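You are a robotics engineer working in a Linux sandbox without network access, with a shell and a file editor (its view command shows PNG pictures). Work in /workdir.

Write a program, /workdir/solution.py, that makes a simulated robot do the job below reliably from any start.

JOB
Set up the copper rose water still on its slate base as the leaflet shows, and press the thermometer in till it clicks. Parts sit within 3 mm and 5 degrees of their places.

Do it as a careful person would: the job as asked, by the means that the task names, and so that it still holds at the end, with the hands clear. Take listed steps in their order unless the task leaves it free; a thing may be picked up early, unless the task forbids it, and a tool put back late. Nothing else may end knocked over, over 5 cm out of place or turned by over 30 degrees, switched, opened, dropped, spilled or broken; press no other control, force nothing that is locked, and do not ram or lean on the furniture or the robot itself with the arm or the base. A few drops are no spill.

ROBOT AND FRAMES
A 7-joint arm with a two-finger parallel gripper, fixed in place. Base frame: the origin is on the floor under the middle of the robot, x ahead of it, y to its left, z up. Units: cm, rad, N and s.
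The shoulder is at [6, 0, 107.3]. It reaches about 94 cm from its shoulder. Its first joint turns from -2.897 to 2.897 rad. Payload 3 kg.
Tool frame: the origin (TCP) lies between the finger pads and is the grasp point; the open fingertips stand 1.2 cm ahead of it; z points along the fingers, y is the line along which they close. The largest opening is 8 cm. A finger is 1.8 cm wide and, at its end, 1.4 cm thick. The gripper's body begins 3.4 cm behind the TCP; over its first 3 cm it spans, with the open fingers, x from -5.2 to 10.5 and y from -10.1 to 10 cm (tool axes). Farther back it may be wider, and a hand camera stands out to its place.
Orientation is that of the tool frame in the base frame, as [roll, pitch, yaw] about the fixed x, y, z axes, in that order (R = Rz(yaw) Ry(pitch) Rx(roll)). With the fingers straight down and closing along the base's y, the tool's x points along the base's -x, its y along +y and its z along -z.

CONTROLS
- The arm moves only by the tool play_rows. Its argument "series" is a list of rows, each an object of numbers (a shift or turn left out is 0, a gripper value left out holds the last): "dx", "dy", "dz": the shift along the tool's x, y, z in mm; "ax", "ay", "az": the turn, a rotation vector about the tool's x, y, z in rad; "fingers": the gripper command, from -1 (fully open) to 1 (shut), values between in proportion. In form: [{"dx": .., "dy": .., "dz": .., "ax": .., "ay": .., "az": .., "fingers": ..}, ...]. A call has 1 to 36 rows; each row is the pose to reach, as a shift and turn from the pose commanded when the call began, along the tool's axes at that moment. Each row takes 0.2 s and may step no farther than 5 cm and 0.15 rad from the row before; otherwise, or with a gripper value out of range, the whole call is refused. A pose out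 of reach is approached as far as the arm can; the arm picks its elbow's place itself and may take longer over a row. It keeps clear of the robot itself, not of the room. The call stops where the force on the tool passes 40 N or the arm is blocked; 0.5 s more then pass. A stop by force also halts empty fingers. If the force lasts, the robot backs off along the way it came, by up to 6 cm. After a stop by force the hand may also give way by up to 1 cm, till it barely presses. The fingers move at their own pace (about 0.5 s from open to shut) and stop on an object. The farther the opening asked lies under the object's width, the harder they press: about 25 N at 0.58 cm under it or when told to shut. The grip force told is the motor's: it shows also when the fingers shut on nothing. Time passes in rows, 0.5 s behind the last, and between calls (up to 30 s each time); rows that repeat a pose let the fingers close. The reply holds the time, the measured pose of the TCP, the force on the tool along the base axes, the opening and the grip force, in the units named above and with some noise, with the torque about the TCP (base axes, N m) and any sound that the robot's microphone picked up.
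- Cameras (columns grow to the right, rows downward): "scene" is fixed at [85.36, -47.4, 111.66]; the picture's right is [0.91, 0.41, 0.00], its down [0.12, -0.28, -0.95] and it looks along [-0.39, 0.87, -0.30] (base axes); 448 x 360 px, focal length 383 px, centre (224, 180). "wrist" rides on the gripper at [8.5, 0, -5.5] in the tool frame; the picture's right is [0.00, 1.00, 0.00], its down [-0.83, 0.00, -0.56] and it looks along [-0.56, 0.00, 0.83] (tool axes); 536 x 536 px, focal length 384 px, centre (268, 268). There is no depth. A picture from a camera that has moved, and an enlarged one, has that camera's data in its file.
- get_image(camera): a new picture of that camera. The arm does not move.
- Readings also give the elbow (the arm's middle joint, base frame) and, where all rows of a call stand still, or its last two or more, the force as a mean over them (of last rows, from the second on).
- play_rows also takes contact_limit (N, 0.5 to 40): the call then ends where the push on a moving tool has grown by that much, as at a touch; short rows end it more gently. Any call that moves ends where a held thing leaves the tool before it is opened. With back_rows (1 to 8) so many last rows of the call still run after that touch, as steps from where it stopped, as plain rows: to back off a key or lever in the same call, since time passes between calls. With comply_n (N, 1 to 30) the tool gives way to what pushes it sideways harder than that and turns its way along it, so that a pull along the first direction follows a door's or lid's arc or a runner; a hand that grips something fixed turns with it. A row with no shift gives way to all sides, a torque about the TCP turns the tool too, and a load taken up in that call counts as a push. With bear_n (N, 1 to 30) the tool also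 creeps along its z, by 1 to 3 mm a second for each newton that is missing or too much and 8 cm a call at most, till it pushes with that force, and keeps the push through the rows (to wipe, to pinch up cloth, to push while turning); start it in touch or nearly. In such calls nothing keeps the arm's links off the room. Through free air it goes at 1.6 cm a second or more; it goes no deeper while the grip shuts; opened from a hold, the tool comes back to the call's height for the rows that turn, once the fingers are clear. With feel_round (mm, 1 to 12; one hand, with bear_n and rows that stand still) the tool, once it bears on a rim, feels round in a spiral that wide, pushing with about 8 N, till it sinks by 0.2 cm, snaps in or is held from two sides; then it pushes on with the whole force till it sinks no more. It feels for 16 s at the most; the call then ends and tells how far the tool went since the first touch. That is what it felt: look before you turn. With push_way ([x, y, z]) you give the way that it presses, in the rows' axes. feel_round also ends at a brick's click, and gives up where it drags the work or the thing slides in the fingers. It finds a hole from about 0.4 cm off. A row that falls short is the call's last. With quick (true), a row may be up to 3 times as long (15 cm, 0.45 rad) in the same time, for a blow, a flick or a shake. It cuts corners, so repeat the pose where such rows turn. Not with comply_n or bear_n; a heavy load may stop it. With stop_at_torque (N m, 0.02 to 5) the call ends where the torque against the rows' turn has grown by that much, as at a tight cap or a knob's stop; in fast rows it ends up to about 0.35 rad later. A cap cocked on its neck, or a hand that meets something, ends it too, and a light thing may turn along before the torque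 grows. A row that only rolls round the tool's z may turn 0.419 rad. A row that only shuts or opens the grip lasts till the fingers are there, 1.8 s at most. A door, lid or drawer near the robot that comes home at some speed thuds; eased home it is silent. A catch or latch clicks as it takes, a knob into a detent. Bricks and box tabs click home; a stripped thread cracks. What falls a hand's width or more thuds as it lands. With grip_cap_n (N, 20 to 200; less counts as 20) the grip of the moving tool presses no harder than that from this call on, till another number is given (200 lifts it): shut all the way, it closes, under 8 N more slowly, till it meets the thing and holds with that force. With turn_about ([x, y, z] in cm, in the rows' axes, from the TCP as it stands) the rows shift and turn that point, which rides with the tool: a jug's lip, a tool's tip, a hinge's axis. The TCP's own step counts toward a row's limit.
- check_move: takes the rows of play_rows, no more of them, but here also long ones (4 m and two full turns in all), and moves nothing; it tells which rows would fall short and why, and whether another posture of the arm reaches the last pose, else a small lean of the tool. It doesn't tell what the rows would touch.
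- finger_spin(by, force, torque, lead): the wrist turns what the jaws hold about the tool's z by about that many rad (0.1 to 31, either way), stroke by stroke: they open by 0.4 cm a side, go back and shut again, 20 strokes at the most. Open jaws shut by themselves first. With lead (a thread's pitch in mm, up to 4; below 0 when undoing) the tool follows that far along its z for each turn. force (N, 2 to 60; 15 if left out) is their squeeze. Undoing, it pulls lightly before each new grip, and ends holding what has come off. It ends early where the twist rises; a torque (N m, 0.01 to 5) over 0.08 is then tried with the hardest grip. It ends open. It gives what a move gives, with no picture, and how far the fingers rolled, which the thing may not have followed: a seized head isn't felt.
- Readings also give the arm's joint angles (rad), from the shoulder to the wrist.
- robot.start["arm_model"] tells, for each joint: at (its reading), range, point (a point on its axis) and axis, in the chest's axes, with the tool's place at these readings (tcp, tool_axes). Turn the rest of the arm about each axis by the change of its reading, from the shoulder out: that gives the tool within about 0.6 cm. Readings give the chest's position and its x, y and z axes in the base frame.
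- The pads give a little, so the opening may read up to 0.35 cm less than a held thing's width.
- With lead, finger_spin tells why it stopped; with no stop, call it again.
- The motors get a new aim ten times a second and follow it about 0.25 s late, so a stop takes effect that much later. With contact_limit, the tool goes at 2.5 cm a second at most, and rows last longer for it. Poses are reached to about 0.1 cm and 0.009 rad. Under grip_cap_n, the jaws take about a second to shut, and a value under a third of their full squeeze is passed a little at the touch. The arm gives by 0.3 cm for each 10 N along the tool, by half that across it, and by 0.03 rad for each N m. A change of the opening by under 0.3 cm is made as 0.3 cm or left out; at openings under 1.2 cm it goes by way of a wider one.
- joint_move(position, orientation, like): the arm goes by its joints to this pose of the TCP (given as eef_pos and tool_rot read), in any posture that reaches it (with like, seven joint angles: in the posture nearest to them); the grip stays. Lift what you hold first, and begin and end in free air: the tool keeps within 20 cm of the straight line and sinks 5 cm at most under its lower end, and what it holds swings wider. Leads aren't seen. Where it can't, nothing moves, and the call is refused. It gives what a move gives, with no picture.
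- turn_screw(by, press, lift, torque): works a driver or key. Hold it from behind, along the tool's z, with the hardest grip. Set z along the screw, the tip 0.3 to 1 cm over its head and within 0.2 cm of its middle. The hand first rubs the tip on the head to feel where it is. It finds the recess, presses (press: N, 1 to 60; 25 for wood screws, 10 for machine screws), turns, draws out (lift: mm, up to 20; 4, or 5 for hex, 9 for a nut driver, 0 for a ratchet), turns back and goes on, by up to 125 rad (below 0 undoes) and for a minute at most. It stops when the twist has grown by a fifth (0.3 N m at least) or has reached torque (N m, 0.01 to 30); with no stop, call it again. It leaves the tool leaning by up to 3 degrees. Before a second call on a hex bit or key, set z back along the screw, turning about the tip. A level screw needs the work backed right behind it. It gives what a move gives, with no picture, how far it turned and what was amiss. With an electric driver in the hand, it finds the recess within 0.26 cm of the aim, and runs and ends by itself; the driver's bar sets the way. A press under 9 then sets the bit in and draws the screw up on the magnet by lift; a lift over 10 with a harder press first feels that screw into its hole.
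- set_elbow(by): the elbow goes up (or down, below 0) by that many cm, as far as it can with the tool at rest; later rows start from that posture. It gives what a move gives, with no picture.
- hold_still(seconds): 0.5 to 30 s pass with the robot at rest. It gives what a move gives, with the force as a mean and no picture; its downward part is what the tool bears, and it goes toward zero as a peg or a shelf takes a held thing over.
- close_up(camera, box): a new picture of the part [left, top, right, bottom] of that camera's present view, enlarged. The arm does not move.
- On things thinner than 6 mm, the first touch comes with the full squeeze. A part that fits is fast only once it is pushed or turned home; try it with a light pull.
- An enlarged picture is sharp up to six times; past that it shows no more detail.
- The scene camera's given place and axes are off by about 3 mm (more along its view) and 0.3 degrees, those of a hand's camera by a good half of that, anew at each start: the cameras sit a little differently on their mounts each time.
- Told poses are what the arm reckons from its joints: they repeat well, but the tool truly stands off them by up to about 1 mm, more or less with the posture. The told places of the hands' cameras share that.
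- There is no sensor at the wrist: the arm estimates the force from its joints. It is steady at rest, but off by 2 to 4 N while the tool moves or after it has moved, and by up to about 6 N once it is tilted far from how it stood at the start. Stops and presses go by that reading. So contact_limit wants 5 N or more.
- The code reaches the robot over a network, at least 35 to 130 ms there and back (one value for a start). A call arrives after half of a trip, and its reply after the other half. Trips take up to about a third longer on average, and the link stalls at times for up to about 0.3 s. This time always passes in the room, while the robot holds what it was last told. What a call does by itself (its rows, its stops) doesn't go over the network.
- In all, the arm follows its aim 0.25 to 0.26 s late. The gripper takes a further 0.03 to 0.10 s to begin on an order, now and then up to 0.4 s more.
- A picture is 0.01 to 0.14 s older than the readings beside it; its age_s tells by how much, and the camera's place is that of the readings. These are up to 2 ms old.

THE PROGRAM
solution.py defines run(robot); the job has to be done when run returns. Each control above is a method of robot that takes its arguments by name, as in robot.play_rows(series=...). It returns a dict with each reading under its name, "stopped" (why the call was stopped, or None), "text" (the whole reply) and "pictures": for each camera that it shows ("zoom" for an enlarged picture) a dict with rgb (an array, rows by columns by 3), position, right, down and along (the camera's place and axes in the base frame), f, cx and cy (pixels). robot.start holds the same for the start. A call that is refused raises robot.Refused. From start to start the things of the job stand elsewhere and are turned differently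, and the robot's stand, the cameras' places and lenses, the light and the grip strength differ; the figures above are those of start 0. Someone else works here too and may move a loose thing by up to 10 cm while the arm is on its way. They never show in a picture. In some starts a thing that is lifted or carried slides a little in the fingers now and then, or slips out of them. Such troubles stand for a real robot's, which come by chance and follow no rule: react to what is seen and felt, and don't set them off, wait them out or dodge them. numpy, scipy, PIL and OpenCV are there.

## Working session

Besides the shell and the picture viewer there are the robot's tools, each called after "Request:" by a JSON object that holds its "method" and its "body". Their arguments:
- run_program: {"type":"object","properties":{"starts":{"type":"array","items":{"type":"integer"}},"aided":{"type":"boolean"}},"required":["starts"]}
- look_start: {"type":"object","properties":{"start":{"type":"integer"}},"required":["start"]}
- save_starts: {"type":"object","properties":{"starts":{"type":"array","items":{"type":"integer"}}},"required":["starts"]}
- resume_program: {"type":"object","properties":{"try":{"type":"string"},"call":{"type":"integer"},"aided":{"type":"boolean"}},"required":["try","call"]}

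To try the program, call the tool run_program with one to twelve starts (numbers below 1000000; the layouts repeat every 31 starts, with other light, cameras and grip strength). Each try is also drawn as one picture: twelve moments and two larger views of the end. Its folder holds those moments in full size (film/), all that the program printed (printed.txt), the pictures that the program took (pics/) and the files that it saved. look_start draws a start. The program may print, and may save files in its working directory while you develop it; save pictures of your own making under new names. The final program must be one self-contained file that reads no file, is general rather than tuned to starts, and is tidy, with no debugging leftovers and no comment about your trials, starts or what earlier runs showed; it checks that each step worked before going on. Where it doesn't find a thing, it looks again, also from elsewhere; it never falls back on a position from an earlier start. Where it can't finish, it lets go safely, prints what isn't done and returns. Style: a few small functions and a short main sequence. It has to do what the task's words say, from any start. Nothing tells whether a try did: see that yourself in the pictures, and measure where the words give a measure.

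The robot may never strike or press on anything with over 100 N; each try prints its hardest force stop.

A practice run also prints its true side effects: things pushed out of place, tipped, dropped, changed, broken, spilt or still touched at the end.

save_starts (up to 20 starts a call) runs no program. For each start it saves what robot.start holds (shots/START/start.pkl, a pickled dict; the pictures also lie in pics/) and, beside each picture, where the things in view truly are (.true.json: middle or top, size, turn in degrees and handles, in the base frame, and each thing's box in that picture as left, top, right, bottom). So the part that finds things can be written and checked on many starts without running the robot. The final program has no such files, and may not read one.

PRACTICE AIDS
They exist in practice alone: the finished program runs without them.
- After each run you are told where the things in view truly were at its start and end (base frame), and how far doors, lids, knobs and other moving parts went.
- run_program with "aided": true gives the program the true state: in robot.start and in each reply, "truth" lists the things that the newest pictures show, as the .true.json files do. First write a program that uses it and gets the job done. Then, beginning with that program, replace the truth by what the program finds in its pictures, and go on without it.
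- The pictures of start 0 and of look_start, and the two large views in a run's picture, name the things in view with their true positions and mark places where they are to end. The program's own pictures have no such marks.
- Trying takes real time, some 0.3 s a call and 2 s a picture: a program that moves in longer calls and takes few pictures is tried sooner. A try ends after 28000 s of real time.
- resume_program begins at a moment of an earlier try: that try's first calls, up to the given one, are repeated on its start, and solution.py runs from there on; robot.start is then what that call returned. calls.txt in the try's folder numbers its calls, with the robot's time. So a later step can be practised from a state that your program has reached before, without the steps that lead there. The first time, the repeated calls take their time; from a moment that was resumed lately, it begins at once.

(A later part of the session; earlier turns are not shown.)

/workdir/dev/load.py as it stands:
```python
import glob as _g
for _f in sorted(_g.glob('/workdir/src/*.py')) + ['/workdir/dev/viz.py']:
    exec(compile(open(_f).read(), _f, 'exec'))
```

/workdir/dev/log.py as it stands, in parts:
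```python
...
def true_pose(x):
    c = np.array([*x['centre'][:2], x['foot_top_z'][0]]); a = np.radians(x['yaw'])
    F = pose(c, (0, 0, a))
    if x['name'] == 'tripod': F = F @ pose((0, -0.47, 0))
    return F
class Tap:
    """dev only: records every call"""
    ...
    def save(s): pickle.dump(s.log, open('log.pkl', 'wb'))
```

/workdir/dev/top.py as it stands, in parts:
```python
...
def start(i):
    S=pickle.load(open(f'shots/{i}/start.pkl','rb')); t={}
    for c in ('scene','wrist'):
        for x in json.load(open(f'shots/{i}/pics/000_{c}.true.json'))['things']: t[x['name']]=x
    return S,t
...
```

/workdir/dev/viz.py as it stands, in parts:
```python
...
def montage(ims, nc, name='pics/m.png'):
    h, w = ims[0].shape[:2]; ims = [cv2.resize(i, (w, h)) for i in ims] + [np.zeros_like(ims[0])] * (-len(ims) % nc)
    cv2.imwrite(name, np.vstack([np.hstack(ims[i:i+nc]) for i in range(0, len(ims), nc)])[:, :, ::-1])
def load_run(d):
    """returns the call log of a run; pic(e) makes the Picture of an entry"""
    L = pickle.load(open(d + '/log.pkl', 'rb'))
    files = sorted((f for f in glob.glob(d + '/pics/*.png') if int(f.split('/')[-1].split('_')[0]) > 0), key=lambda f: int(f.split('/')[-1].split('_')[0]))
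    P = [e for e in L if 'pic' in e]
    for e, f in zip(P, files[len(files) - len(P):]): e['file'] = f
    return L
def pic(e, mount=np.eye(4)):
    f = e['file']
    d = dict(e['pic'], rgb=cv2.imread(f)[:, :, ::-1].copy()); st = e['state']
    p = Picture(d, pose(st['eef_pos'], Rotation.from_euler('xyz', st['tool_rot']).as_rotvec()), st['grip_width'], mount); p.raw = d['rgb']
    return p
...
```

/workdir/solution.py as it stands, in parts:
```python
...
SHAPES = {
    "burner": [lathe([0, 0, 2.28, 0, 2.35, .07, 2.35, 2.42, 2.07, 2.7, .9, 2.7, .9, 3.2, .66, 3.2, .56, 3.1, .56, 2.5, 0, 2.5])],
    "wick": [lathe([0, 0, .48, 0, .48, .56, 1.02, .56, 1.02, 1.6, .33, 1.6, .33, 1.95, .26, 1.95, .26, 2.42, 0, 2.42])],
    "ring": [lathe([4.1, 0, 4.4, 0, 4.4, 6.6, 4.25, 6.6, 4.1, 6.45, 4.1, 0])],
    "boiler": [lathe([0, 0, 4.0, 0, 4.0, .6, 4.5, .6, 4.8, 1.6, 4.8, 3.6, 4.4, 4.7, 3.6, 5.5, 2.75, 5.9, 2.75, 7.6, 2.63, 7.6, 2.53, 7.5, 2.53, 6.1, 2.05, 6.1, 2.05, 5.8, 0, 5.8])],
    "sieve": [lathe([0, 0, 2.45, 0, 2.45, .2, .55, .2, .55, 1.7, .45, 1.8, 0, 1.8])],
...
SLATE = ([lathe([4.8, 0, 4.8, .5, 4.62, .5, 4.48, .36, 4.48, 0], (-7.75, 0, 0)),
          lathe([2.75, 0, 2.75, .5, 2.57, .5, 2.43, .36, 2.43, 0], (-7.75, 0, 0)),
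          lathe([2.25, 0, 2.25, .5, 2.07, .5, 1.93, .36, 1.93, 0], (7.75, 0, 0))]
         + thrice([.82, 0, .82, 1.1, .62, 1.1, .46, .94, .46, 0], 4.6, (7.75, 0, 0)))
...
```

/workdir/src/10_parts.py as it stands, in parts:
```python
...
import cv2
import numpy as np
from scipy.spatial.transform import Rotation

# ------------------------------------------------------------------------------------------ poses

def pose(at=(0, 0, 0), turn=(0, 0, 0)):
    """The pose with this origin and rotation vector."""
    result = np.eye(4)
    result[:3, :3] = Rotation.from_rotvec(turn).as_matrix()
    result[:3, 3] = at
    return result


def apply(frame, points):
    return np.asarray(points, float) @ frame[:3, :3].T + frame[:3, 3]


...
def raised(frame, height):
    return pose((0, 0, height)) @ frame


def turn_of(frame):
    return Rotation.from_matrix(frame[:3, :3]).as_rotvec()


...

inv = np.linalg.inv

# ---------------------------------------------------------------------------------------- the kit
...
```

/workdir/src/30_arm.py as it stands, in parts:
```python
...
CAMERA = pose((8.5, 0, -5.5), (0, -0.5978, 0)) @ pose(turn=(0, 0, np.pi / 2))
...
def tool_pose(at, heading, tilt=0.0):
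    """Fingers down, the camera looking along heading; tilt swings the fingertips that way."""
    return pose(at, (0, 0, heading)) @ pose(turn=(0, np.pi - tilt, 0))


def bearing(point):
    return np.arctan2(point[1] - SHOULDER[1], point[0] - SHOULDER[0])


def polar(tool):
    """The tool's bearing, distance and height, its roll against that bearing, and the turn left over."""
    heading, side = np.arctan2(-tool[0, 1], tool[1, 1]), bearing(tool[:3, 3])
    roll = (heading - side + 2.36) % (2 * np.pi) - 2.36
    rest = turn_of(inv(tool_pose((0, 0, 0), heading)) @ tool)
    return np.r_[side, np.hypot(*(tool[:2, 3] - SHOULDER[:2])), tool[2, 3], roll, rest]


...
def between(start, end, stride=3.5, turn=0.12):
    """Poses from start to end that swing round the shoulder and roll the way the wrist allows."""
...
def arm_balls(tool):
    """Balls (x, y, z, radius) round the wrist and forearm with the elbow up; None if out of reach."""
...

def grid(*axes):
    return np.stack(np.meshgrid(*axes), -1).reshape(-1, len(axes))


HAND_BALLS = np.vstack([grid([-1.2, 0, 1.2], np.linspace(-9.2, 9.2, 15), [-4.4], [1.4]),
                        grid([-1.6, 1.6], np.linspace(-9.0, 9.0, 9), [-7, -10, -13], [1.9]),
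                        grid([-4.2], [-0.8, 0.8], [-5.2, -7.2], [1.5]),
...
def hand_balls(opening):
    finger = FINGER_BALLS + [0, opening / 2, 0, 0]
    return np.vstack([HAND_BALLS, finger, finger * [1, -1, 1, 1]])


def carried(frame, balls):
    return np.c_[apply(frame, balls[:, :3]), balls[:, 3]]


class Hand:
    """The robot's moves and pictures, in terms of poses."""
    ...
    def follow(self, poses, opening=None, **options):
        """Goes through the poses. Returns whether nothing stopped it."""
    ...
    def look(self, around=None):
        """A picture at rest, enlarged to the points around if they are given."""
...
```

View /workdir/pics/m.png

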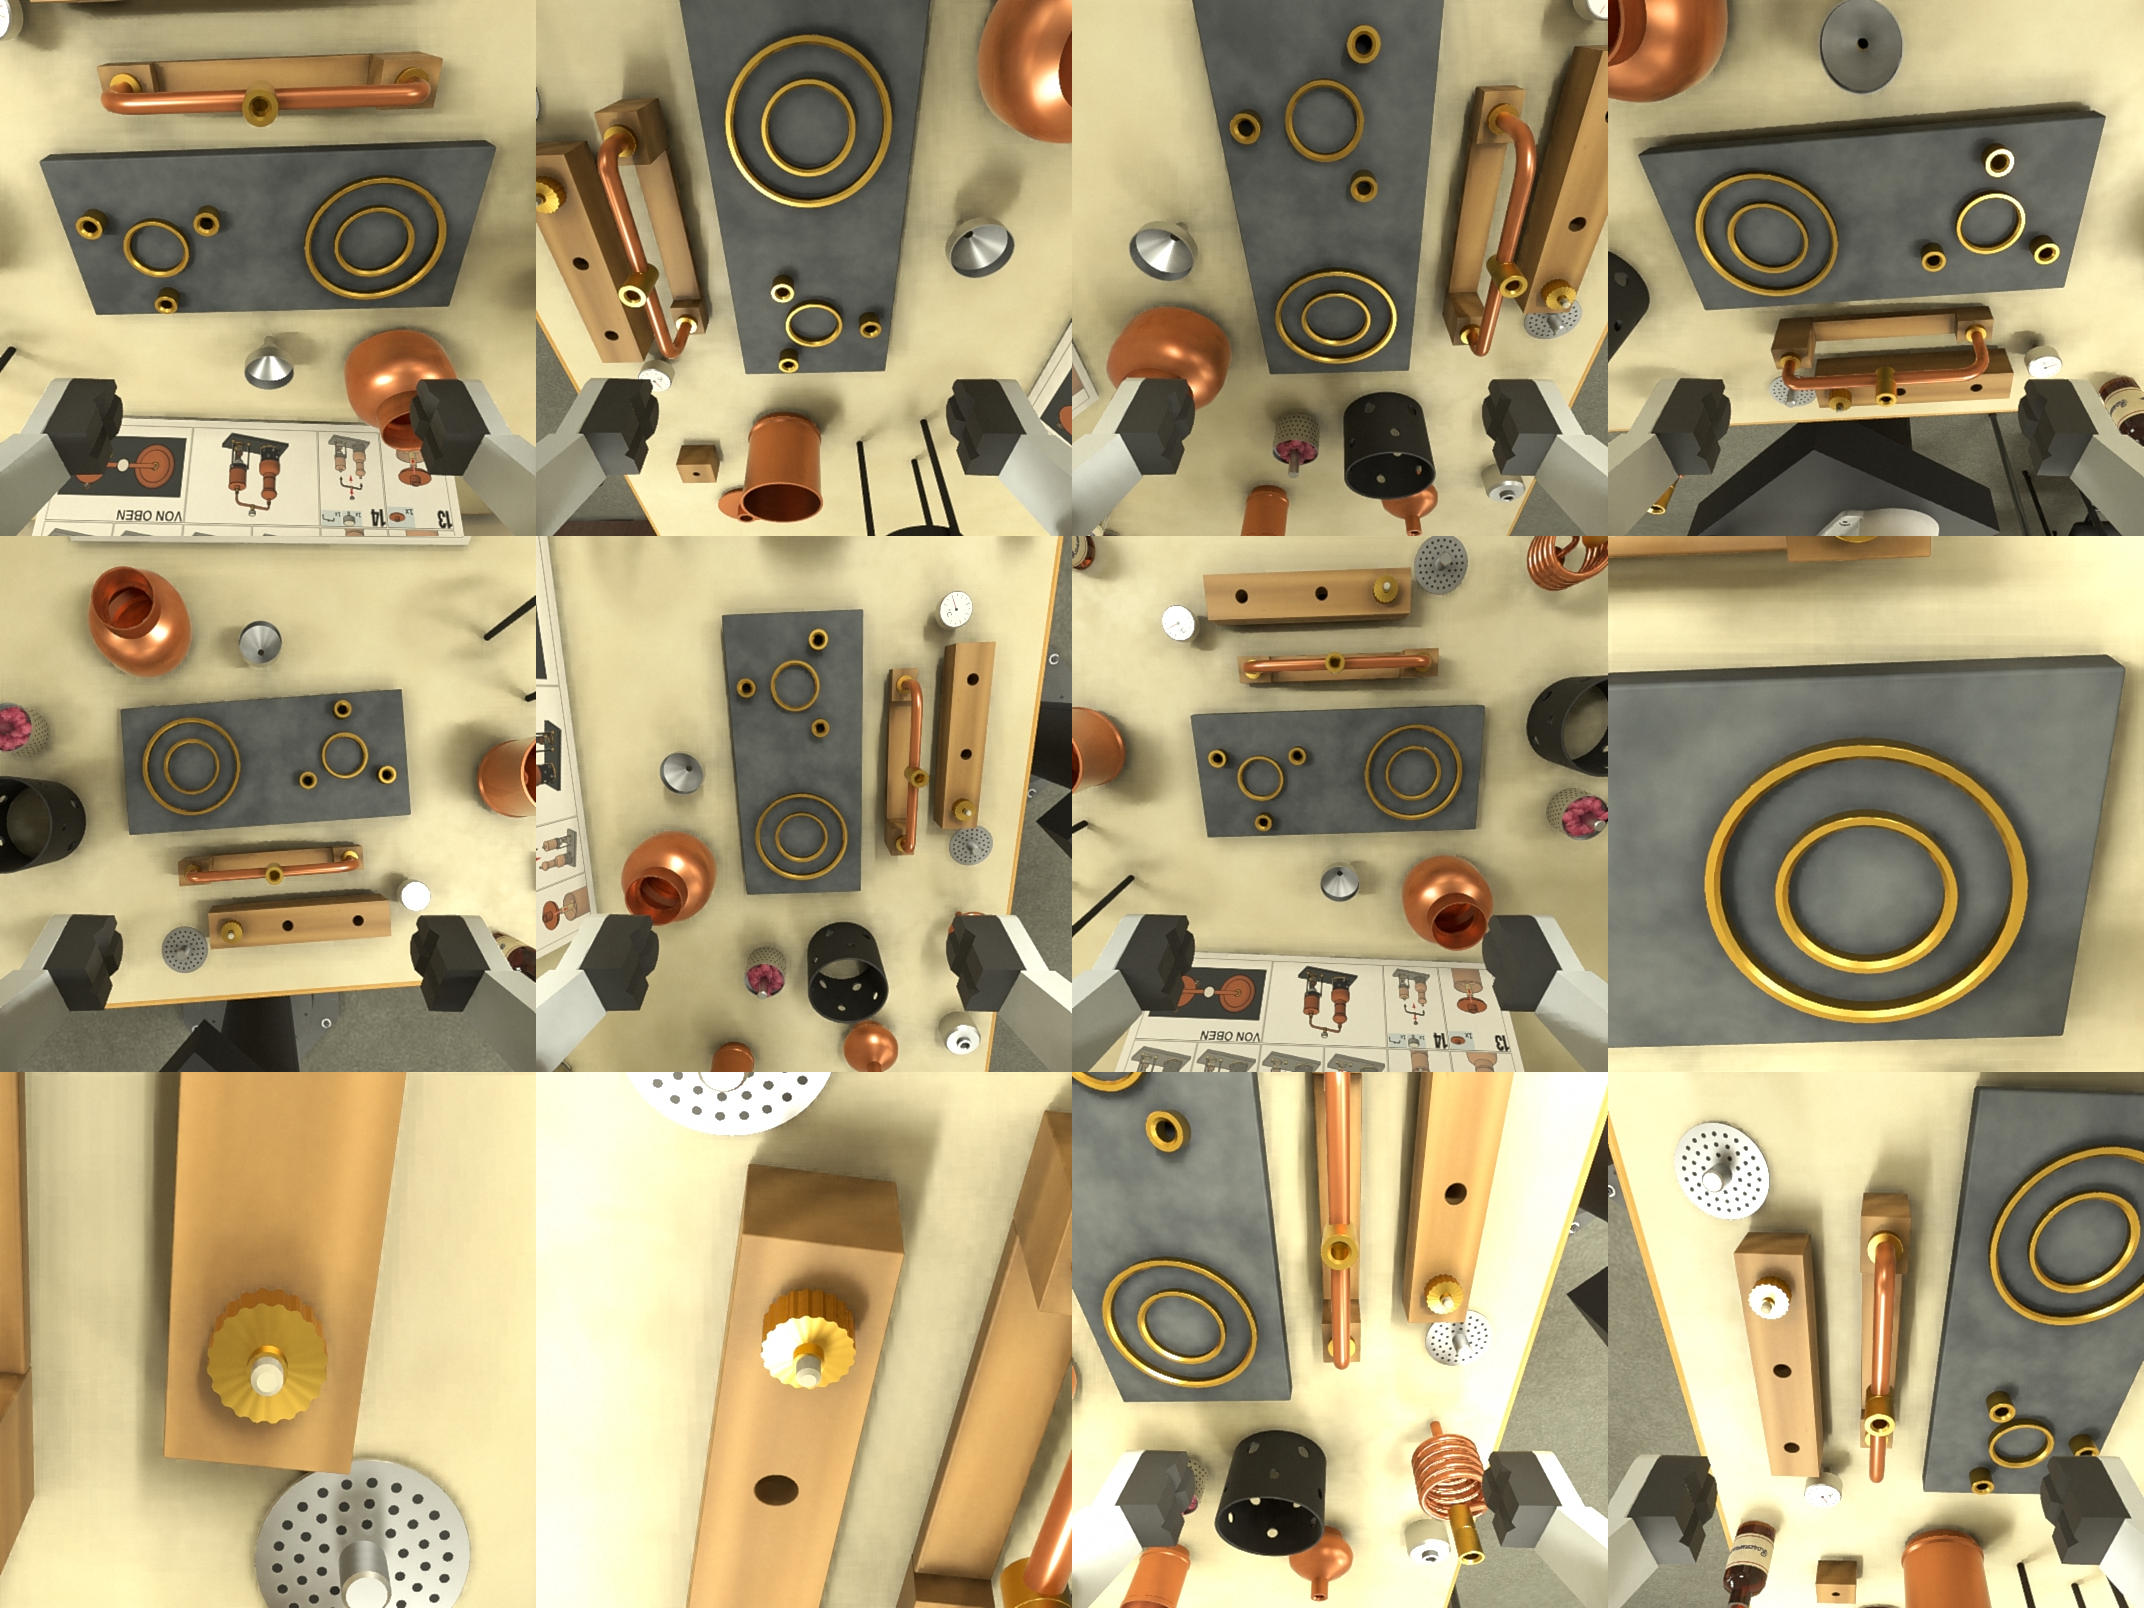

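```bash
cd /workdir; python3 - <<'EOF'
s=open('src/10_parts.py').read()
s=s.replace("import numpy as np\n","import numpy as np\nfrom scipy.ndimage import maximum_filter1d\nfrom scipy.spatial import cKDTree\n")
s=s.replace('''inv = np.linalg.inv
''','''def grid(*axes):
    return np.stack(np.meshgrid(*axes), -1).reshape(-1, len(axes)).astype(float)


inv = np.linalg.inv
''')
open('src/10_parts.py','w').write(s)
s=open('src/30_arm.py').read()
a=s.index('def grid('); b=s.index('HAND_BALLS =')
s=s[:a]+s[b:]
open('src/30_arm.py','w').write(s)
EOF
cat > src/12_kit.py <<'EOF'

def skin(shape):
    """Points on the whole surface of a shape."""
    points = []
    for body in shape:
        for a, b in zip(body.profile, body.profile[1:]):
            for r, z in np.linspace(a, b, int(np.linalg.norm(b - a) / 0.3) + 2):
                angle = np.linspace(0, 2 * np.pi, int(20 * r) + 1, endpoint=False)
                points.append(apply(body.frame, np.c_[r * np.cos(angle), r * np.sin(angle), z + 0 * angle]))
    return np.vstack(points)


def boxes(*limits):
    """Points that fill these boxes (x from, x to, y from, y to, z from, z to)."""
    return np.vstack([grid(*[np.linspace(a, b, int((b - a) / 0.6) + 2) for a, b in np.reshape(box, (3, 2))]) for box in limits])


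SLATE_THICKNESS = 1.8
SKINS = {name: skin(shape) for name, shape in SHAPES.items()}
SKINS["slate"] = np.vstack([skin(SLATE), boxes([-14.6, 14.2, -6.5, 6.5, -1.8, 0], [-7, 11, -18.3, -14.7, -1.8, 1.2],
                                               [27.5, 32, -16, -12, -1.8, 1.2], [-9.6, 9, -11.8, -9.3, -1.8, -1.2],
                                               [-9.6, -6.4, -11.8, -9.3, -1.8, 2.1], [6, 9, -11.8, -9.3, -1.8, 0])])

EOF
cat > src/40_bench.py <<'EOF'
# ---------------------------------------------------------------------------- finding a way round


class Trouble(Exception):
    """A step did not work out."""


class Bench:
    """What is known of the table: its height, and the poses of the things on it."""

    def __init__(self):
        self.table, self.poses = 74.0, {}

    def near(self, frame, but):
        """The (shape, pose) pairs that may hide a thing at frame."""
        return [(SHAPES[name], place) for name, place in self.poses.items()
                if name in SHAPES and name != but and np.hypot(*(place - frame)[:2, 3]) < 14]

    def gauge(self, but=None, extra=np.zeros((1, 3))):
        """A function that tells how far balls are from the table, its things and the extra points."""
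        tree = cKDTree(np.vstack([apply(place, SKINS[name]) for name, place in self.poses.items() if name != but] + [extra]))
        return lambda balls: np.minimum(tree.query(balls[:, :3], distance_upper_bound=10)[0], balls[:, 2] - self.table) - balls[:, 3]


def robot_balls(tool, hand):
    """The balls of the arm and of the hand (given in the tool's frame); None if the pose is out of reach."""
    arm = arm_balls(tool)
    return None if arm is None else np.vstack([carried(tool, hand), arm])


def route(start, goal, balls, gaps, margin=2.0):
    """Poses that go up from start, over whatever is in the way, and down to goal."""
    line, heights = [start] + between(start, goal), []
    for tool in line:
        for _ in range(25):
            swept = robot_balls(tool, balls)
            if gaps(carried(tool, balls) if swept is None else swept).min() > margin:
                break
            tool = raised(tool, 1.5)
        heights.append(tool[2, 3])
    heights = maximum_filter1d(heights, 3, mode="nearest")
    heights = np.minimum(np.maximum.accumulate(heights), np.maximum.accumulate(heights[::-1])[::-1])
    corners = [raised(tool, height - tool[2, 3]) for tool, height in zip(line, heights)]
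    corners = [start, corners[0], *corners, corners[-1], goal]
    return [tool for a, b in zip(corners, corners[1:]) for tool in between(a, b, 4.0, 0.14)]


def travel(hand, bench, goal, held=None, grip=None, opening=None):
    """Takes the hand, and the part that it holds, to goal."""
    balls = hand_balls(max(hand.opening, opening or 0))
    if held:
        balls = np.vstack([balls, np.insert(apply(grip, SKINS[held][::13]), 3, 0.3, 1)])
    for _ in range(3):
        if not hand.follow(route(hand.tool, goal, balls, bench.gauge(held)), opening):
            raise Trouble(f"the arm was stopped on its way: {hand.reply['stopped']}")
        if np.abs(hand.tool - goal).max() < 0.5:
            return
    raise Trouble("the arm did not get where it was sent")


def viewpoint(bench, target, distance, roll=0.0):
    """A free pose from which the camera looks at target, as steeply as the arm allows."""
    gaps = bench.gauge()
    for away in distance + np.arange(0, 25, 4):
        for tilt in np.arange(-0.45, 0.65, 0.15):
            tool = tool_pose((0, 0, 0), bearing(target) + roll, tilt)
            tool[:3, 3] = target - apply(tool @ CAMERA, away * np.array([0, -0.12, 1]))
            balls = robot_balls(tool, hand_balls(8))
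            if balls is not None and gaps(balls).min() > 3:
                return tool
    raise Trouble("there is no place to look from")


def look_at(hand, bench, target, distance=40, roll=0.0):
    travel(hand, bench, viewpoint(bench, target, distance, roll), opening=8)
    return hand.look()

EOF
cat > dev/e6.py <<'EOF'
def run(robot):
    robot = Tap(robot); hand = Hand(robot); bench = Bench()
    t = {x['name']: x for x in robot.start['truth']}
    P = true_pose(t['swan neck pipe']); P[2, 3] = 75.8; S = P @ pose((0.27, 10.47, 0))
    b = bearing(hand.tool[:3, 3])
    def shot(tag, *a):
        T = viewpoint(bench, *a); travel(hand, bench, T, opening=8); robot.tag = tag; hand.look(); robot.tag = ''
        e = inv(T) @ hand.tool
        if np.abs(e[:3, 3]).max() > .1 or np.abs(turn_of(e)).max() > .005: print(tag, polar(T), e[:3, 3], turn_of(e))
    for d in (0, np.sign(bearing(S[:3, 3]) - b) * 0.7):
        shot('find', np.array([6 + 56 * np.cos(b + d), 56 * np.sin(b + d), 74]), 44)
    bench.poses['slate'] = S
    SKINS['zone'] = boxes([-35, 35, 14, 14, 0, 28]); bench.poses['zone'] = S
    for roll in (-1.57, 0, 1.57, 3.1):
        T = tool_pose((0, 0, 0), bearing(S[:3, 3]) + roll, 0); T[:3, 3] = S[:3, 3] - apply(T @ CAMERA, 30 * np.array([0, -.12, 1]))
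        shot('slate', S[:3, 3], 30, roll)
    for y, xs in ((-14, (-39, -13, 13, 39)), (12, (39, 13, -13, -39))):
        for x in xs: shot('survey', apply(S, (x, y, 0)), 40)
    robot.save(); print('clock', hand.reply['clock'])
EOF
cat > build.sh <<'EOF'
#!/bin/bash
# usage: build.sh [dev files...]
cd /workdir; cat src/*.py "$@" > solution.py; python3 -m py_compile solution.py && echo built $(wc -l < solution.py)
EOF
chmod +x build.sh; ./build.sh dev/log.py dev/e6.py
```

```text
built 570
```

Request:
{"method": "run_program", "body": {"starts": [5,16], "aided": true}}

```text
start 5: the program ran to its end; ended at 54 s after 28 calls; force stops 0; side effects: none; picture: runs/009_start5/film.png
truly, at the start (base frame, cm): spirit burner middle [21.7, 47.7, 75.6], turned 169.0 degrees; wick holder middle [33.1, 38.0, 77.7], turned -45.0 degrees; stove ring middle [29.2, 59.6, 77.3], turned -45.0 degrees; copper boiler middle [35.4, 71.5, 77.8], turned 126.0 degrees; sieve plate middle [26.3, 40.4, 74.9], turned 148.0 degrees; copper column middle [11.0, 78.0, 77.1], turned -7.0 degrees; petal basket middle [8.1, 60.1, 76.8], turned 31.0 degrees; copper helmet middle [19.4, 65.6, 77.1], turned 36.0 degrees; rose water bottle middle [54.7, 13.6, 77.4], turned 61.0 degrees; steel funnel middle [50.8, 28.6, 75.3], turned -156.0 degrees; tripod middle [77.2, 40.5, 80.2], turned -82.0 degrees; cooler pot middle [60.6, 25.5, 77.9], turned -161.0 degrees; cooling coil middle [57.3, 58.8, 79.7], turned 9.0 degrees; cooler lid middle [79.7, 18.3, 75.1], turned -21.0 degrees; swan neck pipe middle [40.5, 39.1, 78.5], turned -45.0 degrees; dial thermometer middle [63.8, 11.6, 75.3], turned 140.0 degrees
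truly, at the end (base frame, cm): spirit burner middle [21.7, 47.7, 75.6], turned 169.0 degrees; wick holder middle [33.1, 38.0, 77.7], turned -45.0 degrees; stove ring middle [29.2, 59.6, 77.3], turned -45.0 degrees; copper boiler middle [35.4, 71.5, 77.8], turned 126.0 degrees; sieve plate middle [26.3, 40.4, 74.9], turned 148.0 degrees; copper column middle [11.0, 78.0, 77.1], turned -7.0 degrees; petal basket middle [8.1, 60.1, 76.8], turned 31.0 degrees; copper helmet middle [19.4, 65.6, 77.1], turned 36.0 degrees; rose water bottle middle [54.7, 13.6, 77.4], turned 61.0 degrees; steel funnel middle [50.8, 28.6, 75.3], turned -156.0 degrees; tripod middle [77.2, 40.5, 80.2], turned -82.0 degrees; cooler pot middle [60.6, 25.5, 77.9], turned -161.0 degrees; cooling coil middle [57.3, 58.8, 79.7], turned 9.0 degrees; cooler lid middle [79.7, 18.3, 75.1], turned -21.0 degrees; swan neck pipe middle [40.5, 39.1, 78.5], turned -45.0 degrees; dial thermometer middle [63.8, 11.6, 75.3], turned 140.0 degrees
find [  0.96  60.   109.65   0.    -0.     0.45   0.  ] [-0.08  0.02 -0.03] [-0.    0.   -0.01]
slate [ 0.9  62.74 97.35  1.5   0.    0.45 -0.  ] [ 0.04 -0.02 -0.06] [-0.01  0.   -0.  ]
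slate [ 0.84 58.18 97.35  3.1  -0.    0.45  0.  ] [0.02 0.01 0.  ] [-0.    0.01 -0.  ]
clock 54.0

start 16: the program ran to its end; ended at 53 s after 28 calls; force stops 0; side effects: none; picture: runs/009_start16/film.png
truly, at the start (base frame, cm): spirit burner middle [32.1, 27.4, 75.6], turned 105.0 degrees; wick holder middle [35.3, -6.5, 77.7], turned -90.0 degrees; stove ring middle [48.0, 17.1, 77.3], turned 169.0 degrees; copper boiler middle [60.6, 14.2, 77.8], turned -89.0 degrees; sieve plate middle [29.9, 0.7, 74.9], turned 112.0 degrees; copper column middle [67.0, 29.0, 77.1], turned -160.0 degrees; petal basket middle [33.8, 16.1, 76.8], turned -177.0 degrees; copper helmet middle [43.0, 29.1, 77.1], turned -30.0 degrees; rose water bottle middle [63.6, -27.3, 77.4], turned -7.0 degrees; steel funnel middle [37.4, 2.6, 76.0], turned 94.0 degrees; tripod middle [77.6, -40.9, 80.2], turned -136.0 degrees; cooler pot middle [46.5, -33.0, 77.9], turned -84.0 degrees; cooling coil middle [41.7, -42.6, 79.7], turned -31.0 degrees; cooler lid middle [29.7, -41.7, 75.1], turned 44.0 degrees; swan neck pipe middle [41.3, -11.0, 78.5], turned -90.0 degrees; dial thermometer middle [40.1, -24.8, 75.3], turned 10.0 degrees
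truly, at the end (base frame, cm): spirit burner middle [32.1, 27.4, 75.6], turned 105.0 degrees; wick holder middle [35.3, -6.5, 77.7], turned -90.0 degrees; stove ring middle [48.0, 17.1, 77.3], turned 169.0 degrees; copper boiler middle [60.6, 14.2, 77.8], turned -89.0 degrees; sieve plate middle [29.9, 0.7, 74.9], turned 112.0 degrees; copper column middle [67.0, 29.0, 77.1], turned -160.0 degrees; petal basket middle [33.8, 16.1, 76.8], turned -177.0 degrees; copper helmet middle [43.0, 29.1, 77.1], turned -30.0 degrees; rose water bottle middle [63.6, -27.3, 77.4], turned -7.0 degrees; steel funnel middle [37.4, 2.6, 76.0], turned 94.0 degrees; tripod middle [77.6, -40.9, 80.2], turned -136.0 degrees; cooler pot middle [46.5, -33.0, 77.9], turned -84.0 degrees; cooling coil middle [41.7, -42.6, 79.7], turned -31.0 degrees; cooler lid middle [29.7, -41.7, 75.1], turned 44.0 degrees; swan neck pipe middle [41.3, -11.0, 78.5], turned -90.0 degrees; dial thermometer middle [40.1, -24.8, 75.3], turned 10.0 degrees
find [ -0.17  60.   109.65   0.     0.     0.45  -0.  ] [-0.12  0.04 -0.04] [-0.  0. -0.]
slate [-0.33 47.35 97.35 -1.48  0.    0.45 -0.  ] [ 0.01  0.02 -0.1 ] [ 0.01 -0.    0.  ]
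slate [-0.24 48.27 97.77  0.   -0.    0.3  -0.  ] [-0.01  0.04 -0.01] [ 0.01 -0.    0.  ]
slate [-0.29 47.18 97.69  1.62  0.    0.15 -0.  ] [0.03 0.   0.07] [-0.   -0.01  0.  ]
survey [  0.72  46.29 107.42   0.     0.     0.45   0.  ] [ 0.19  0.06 -0.05] [-0.    0.   -0.01]
survey [  0.45  58.67 107.23   0.     0.     0.15  -0.  ] [-0.09  0.03  0.04] [-0.   -0.    0.01]
clock 52.6
```

```bash
cd /workdir; python3 -c "
exec(open('dev/load.py').read())
L=load_run('runs/009_start5'); E=[e for e in L if 'pic' in e]
montage([cv2.resize(pic(e).raw,(440,440),interpolation=cv2.INTER_AREA) for e in E[:2]+E[4:]],4); print('ok')"
```

```text
ok
```

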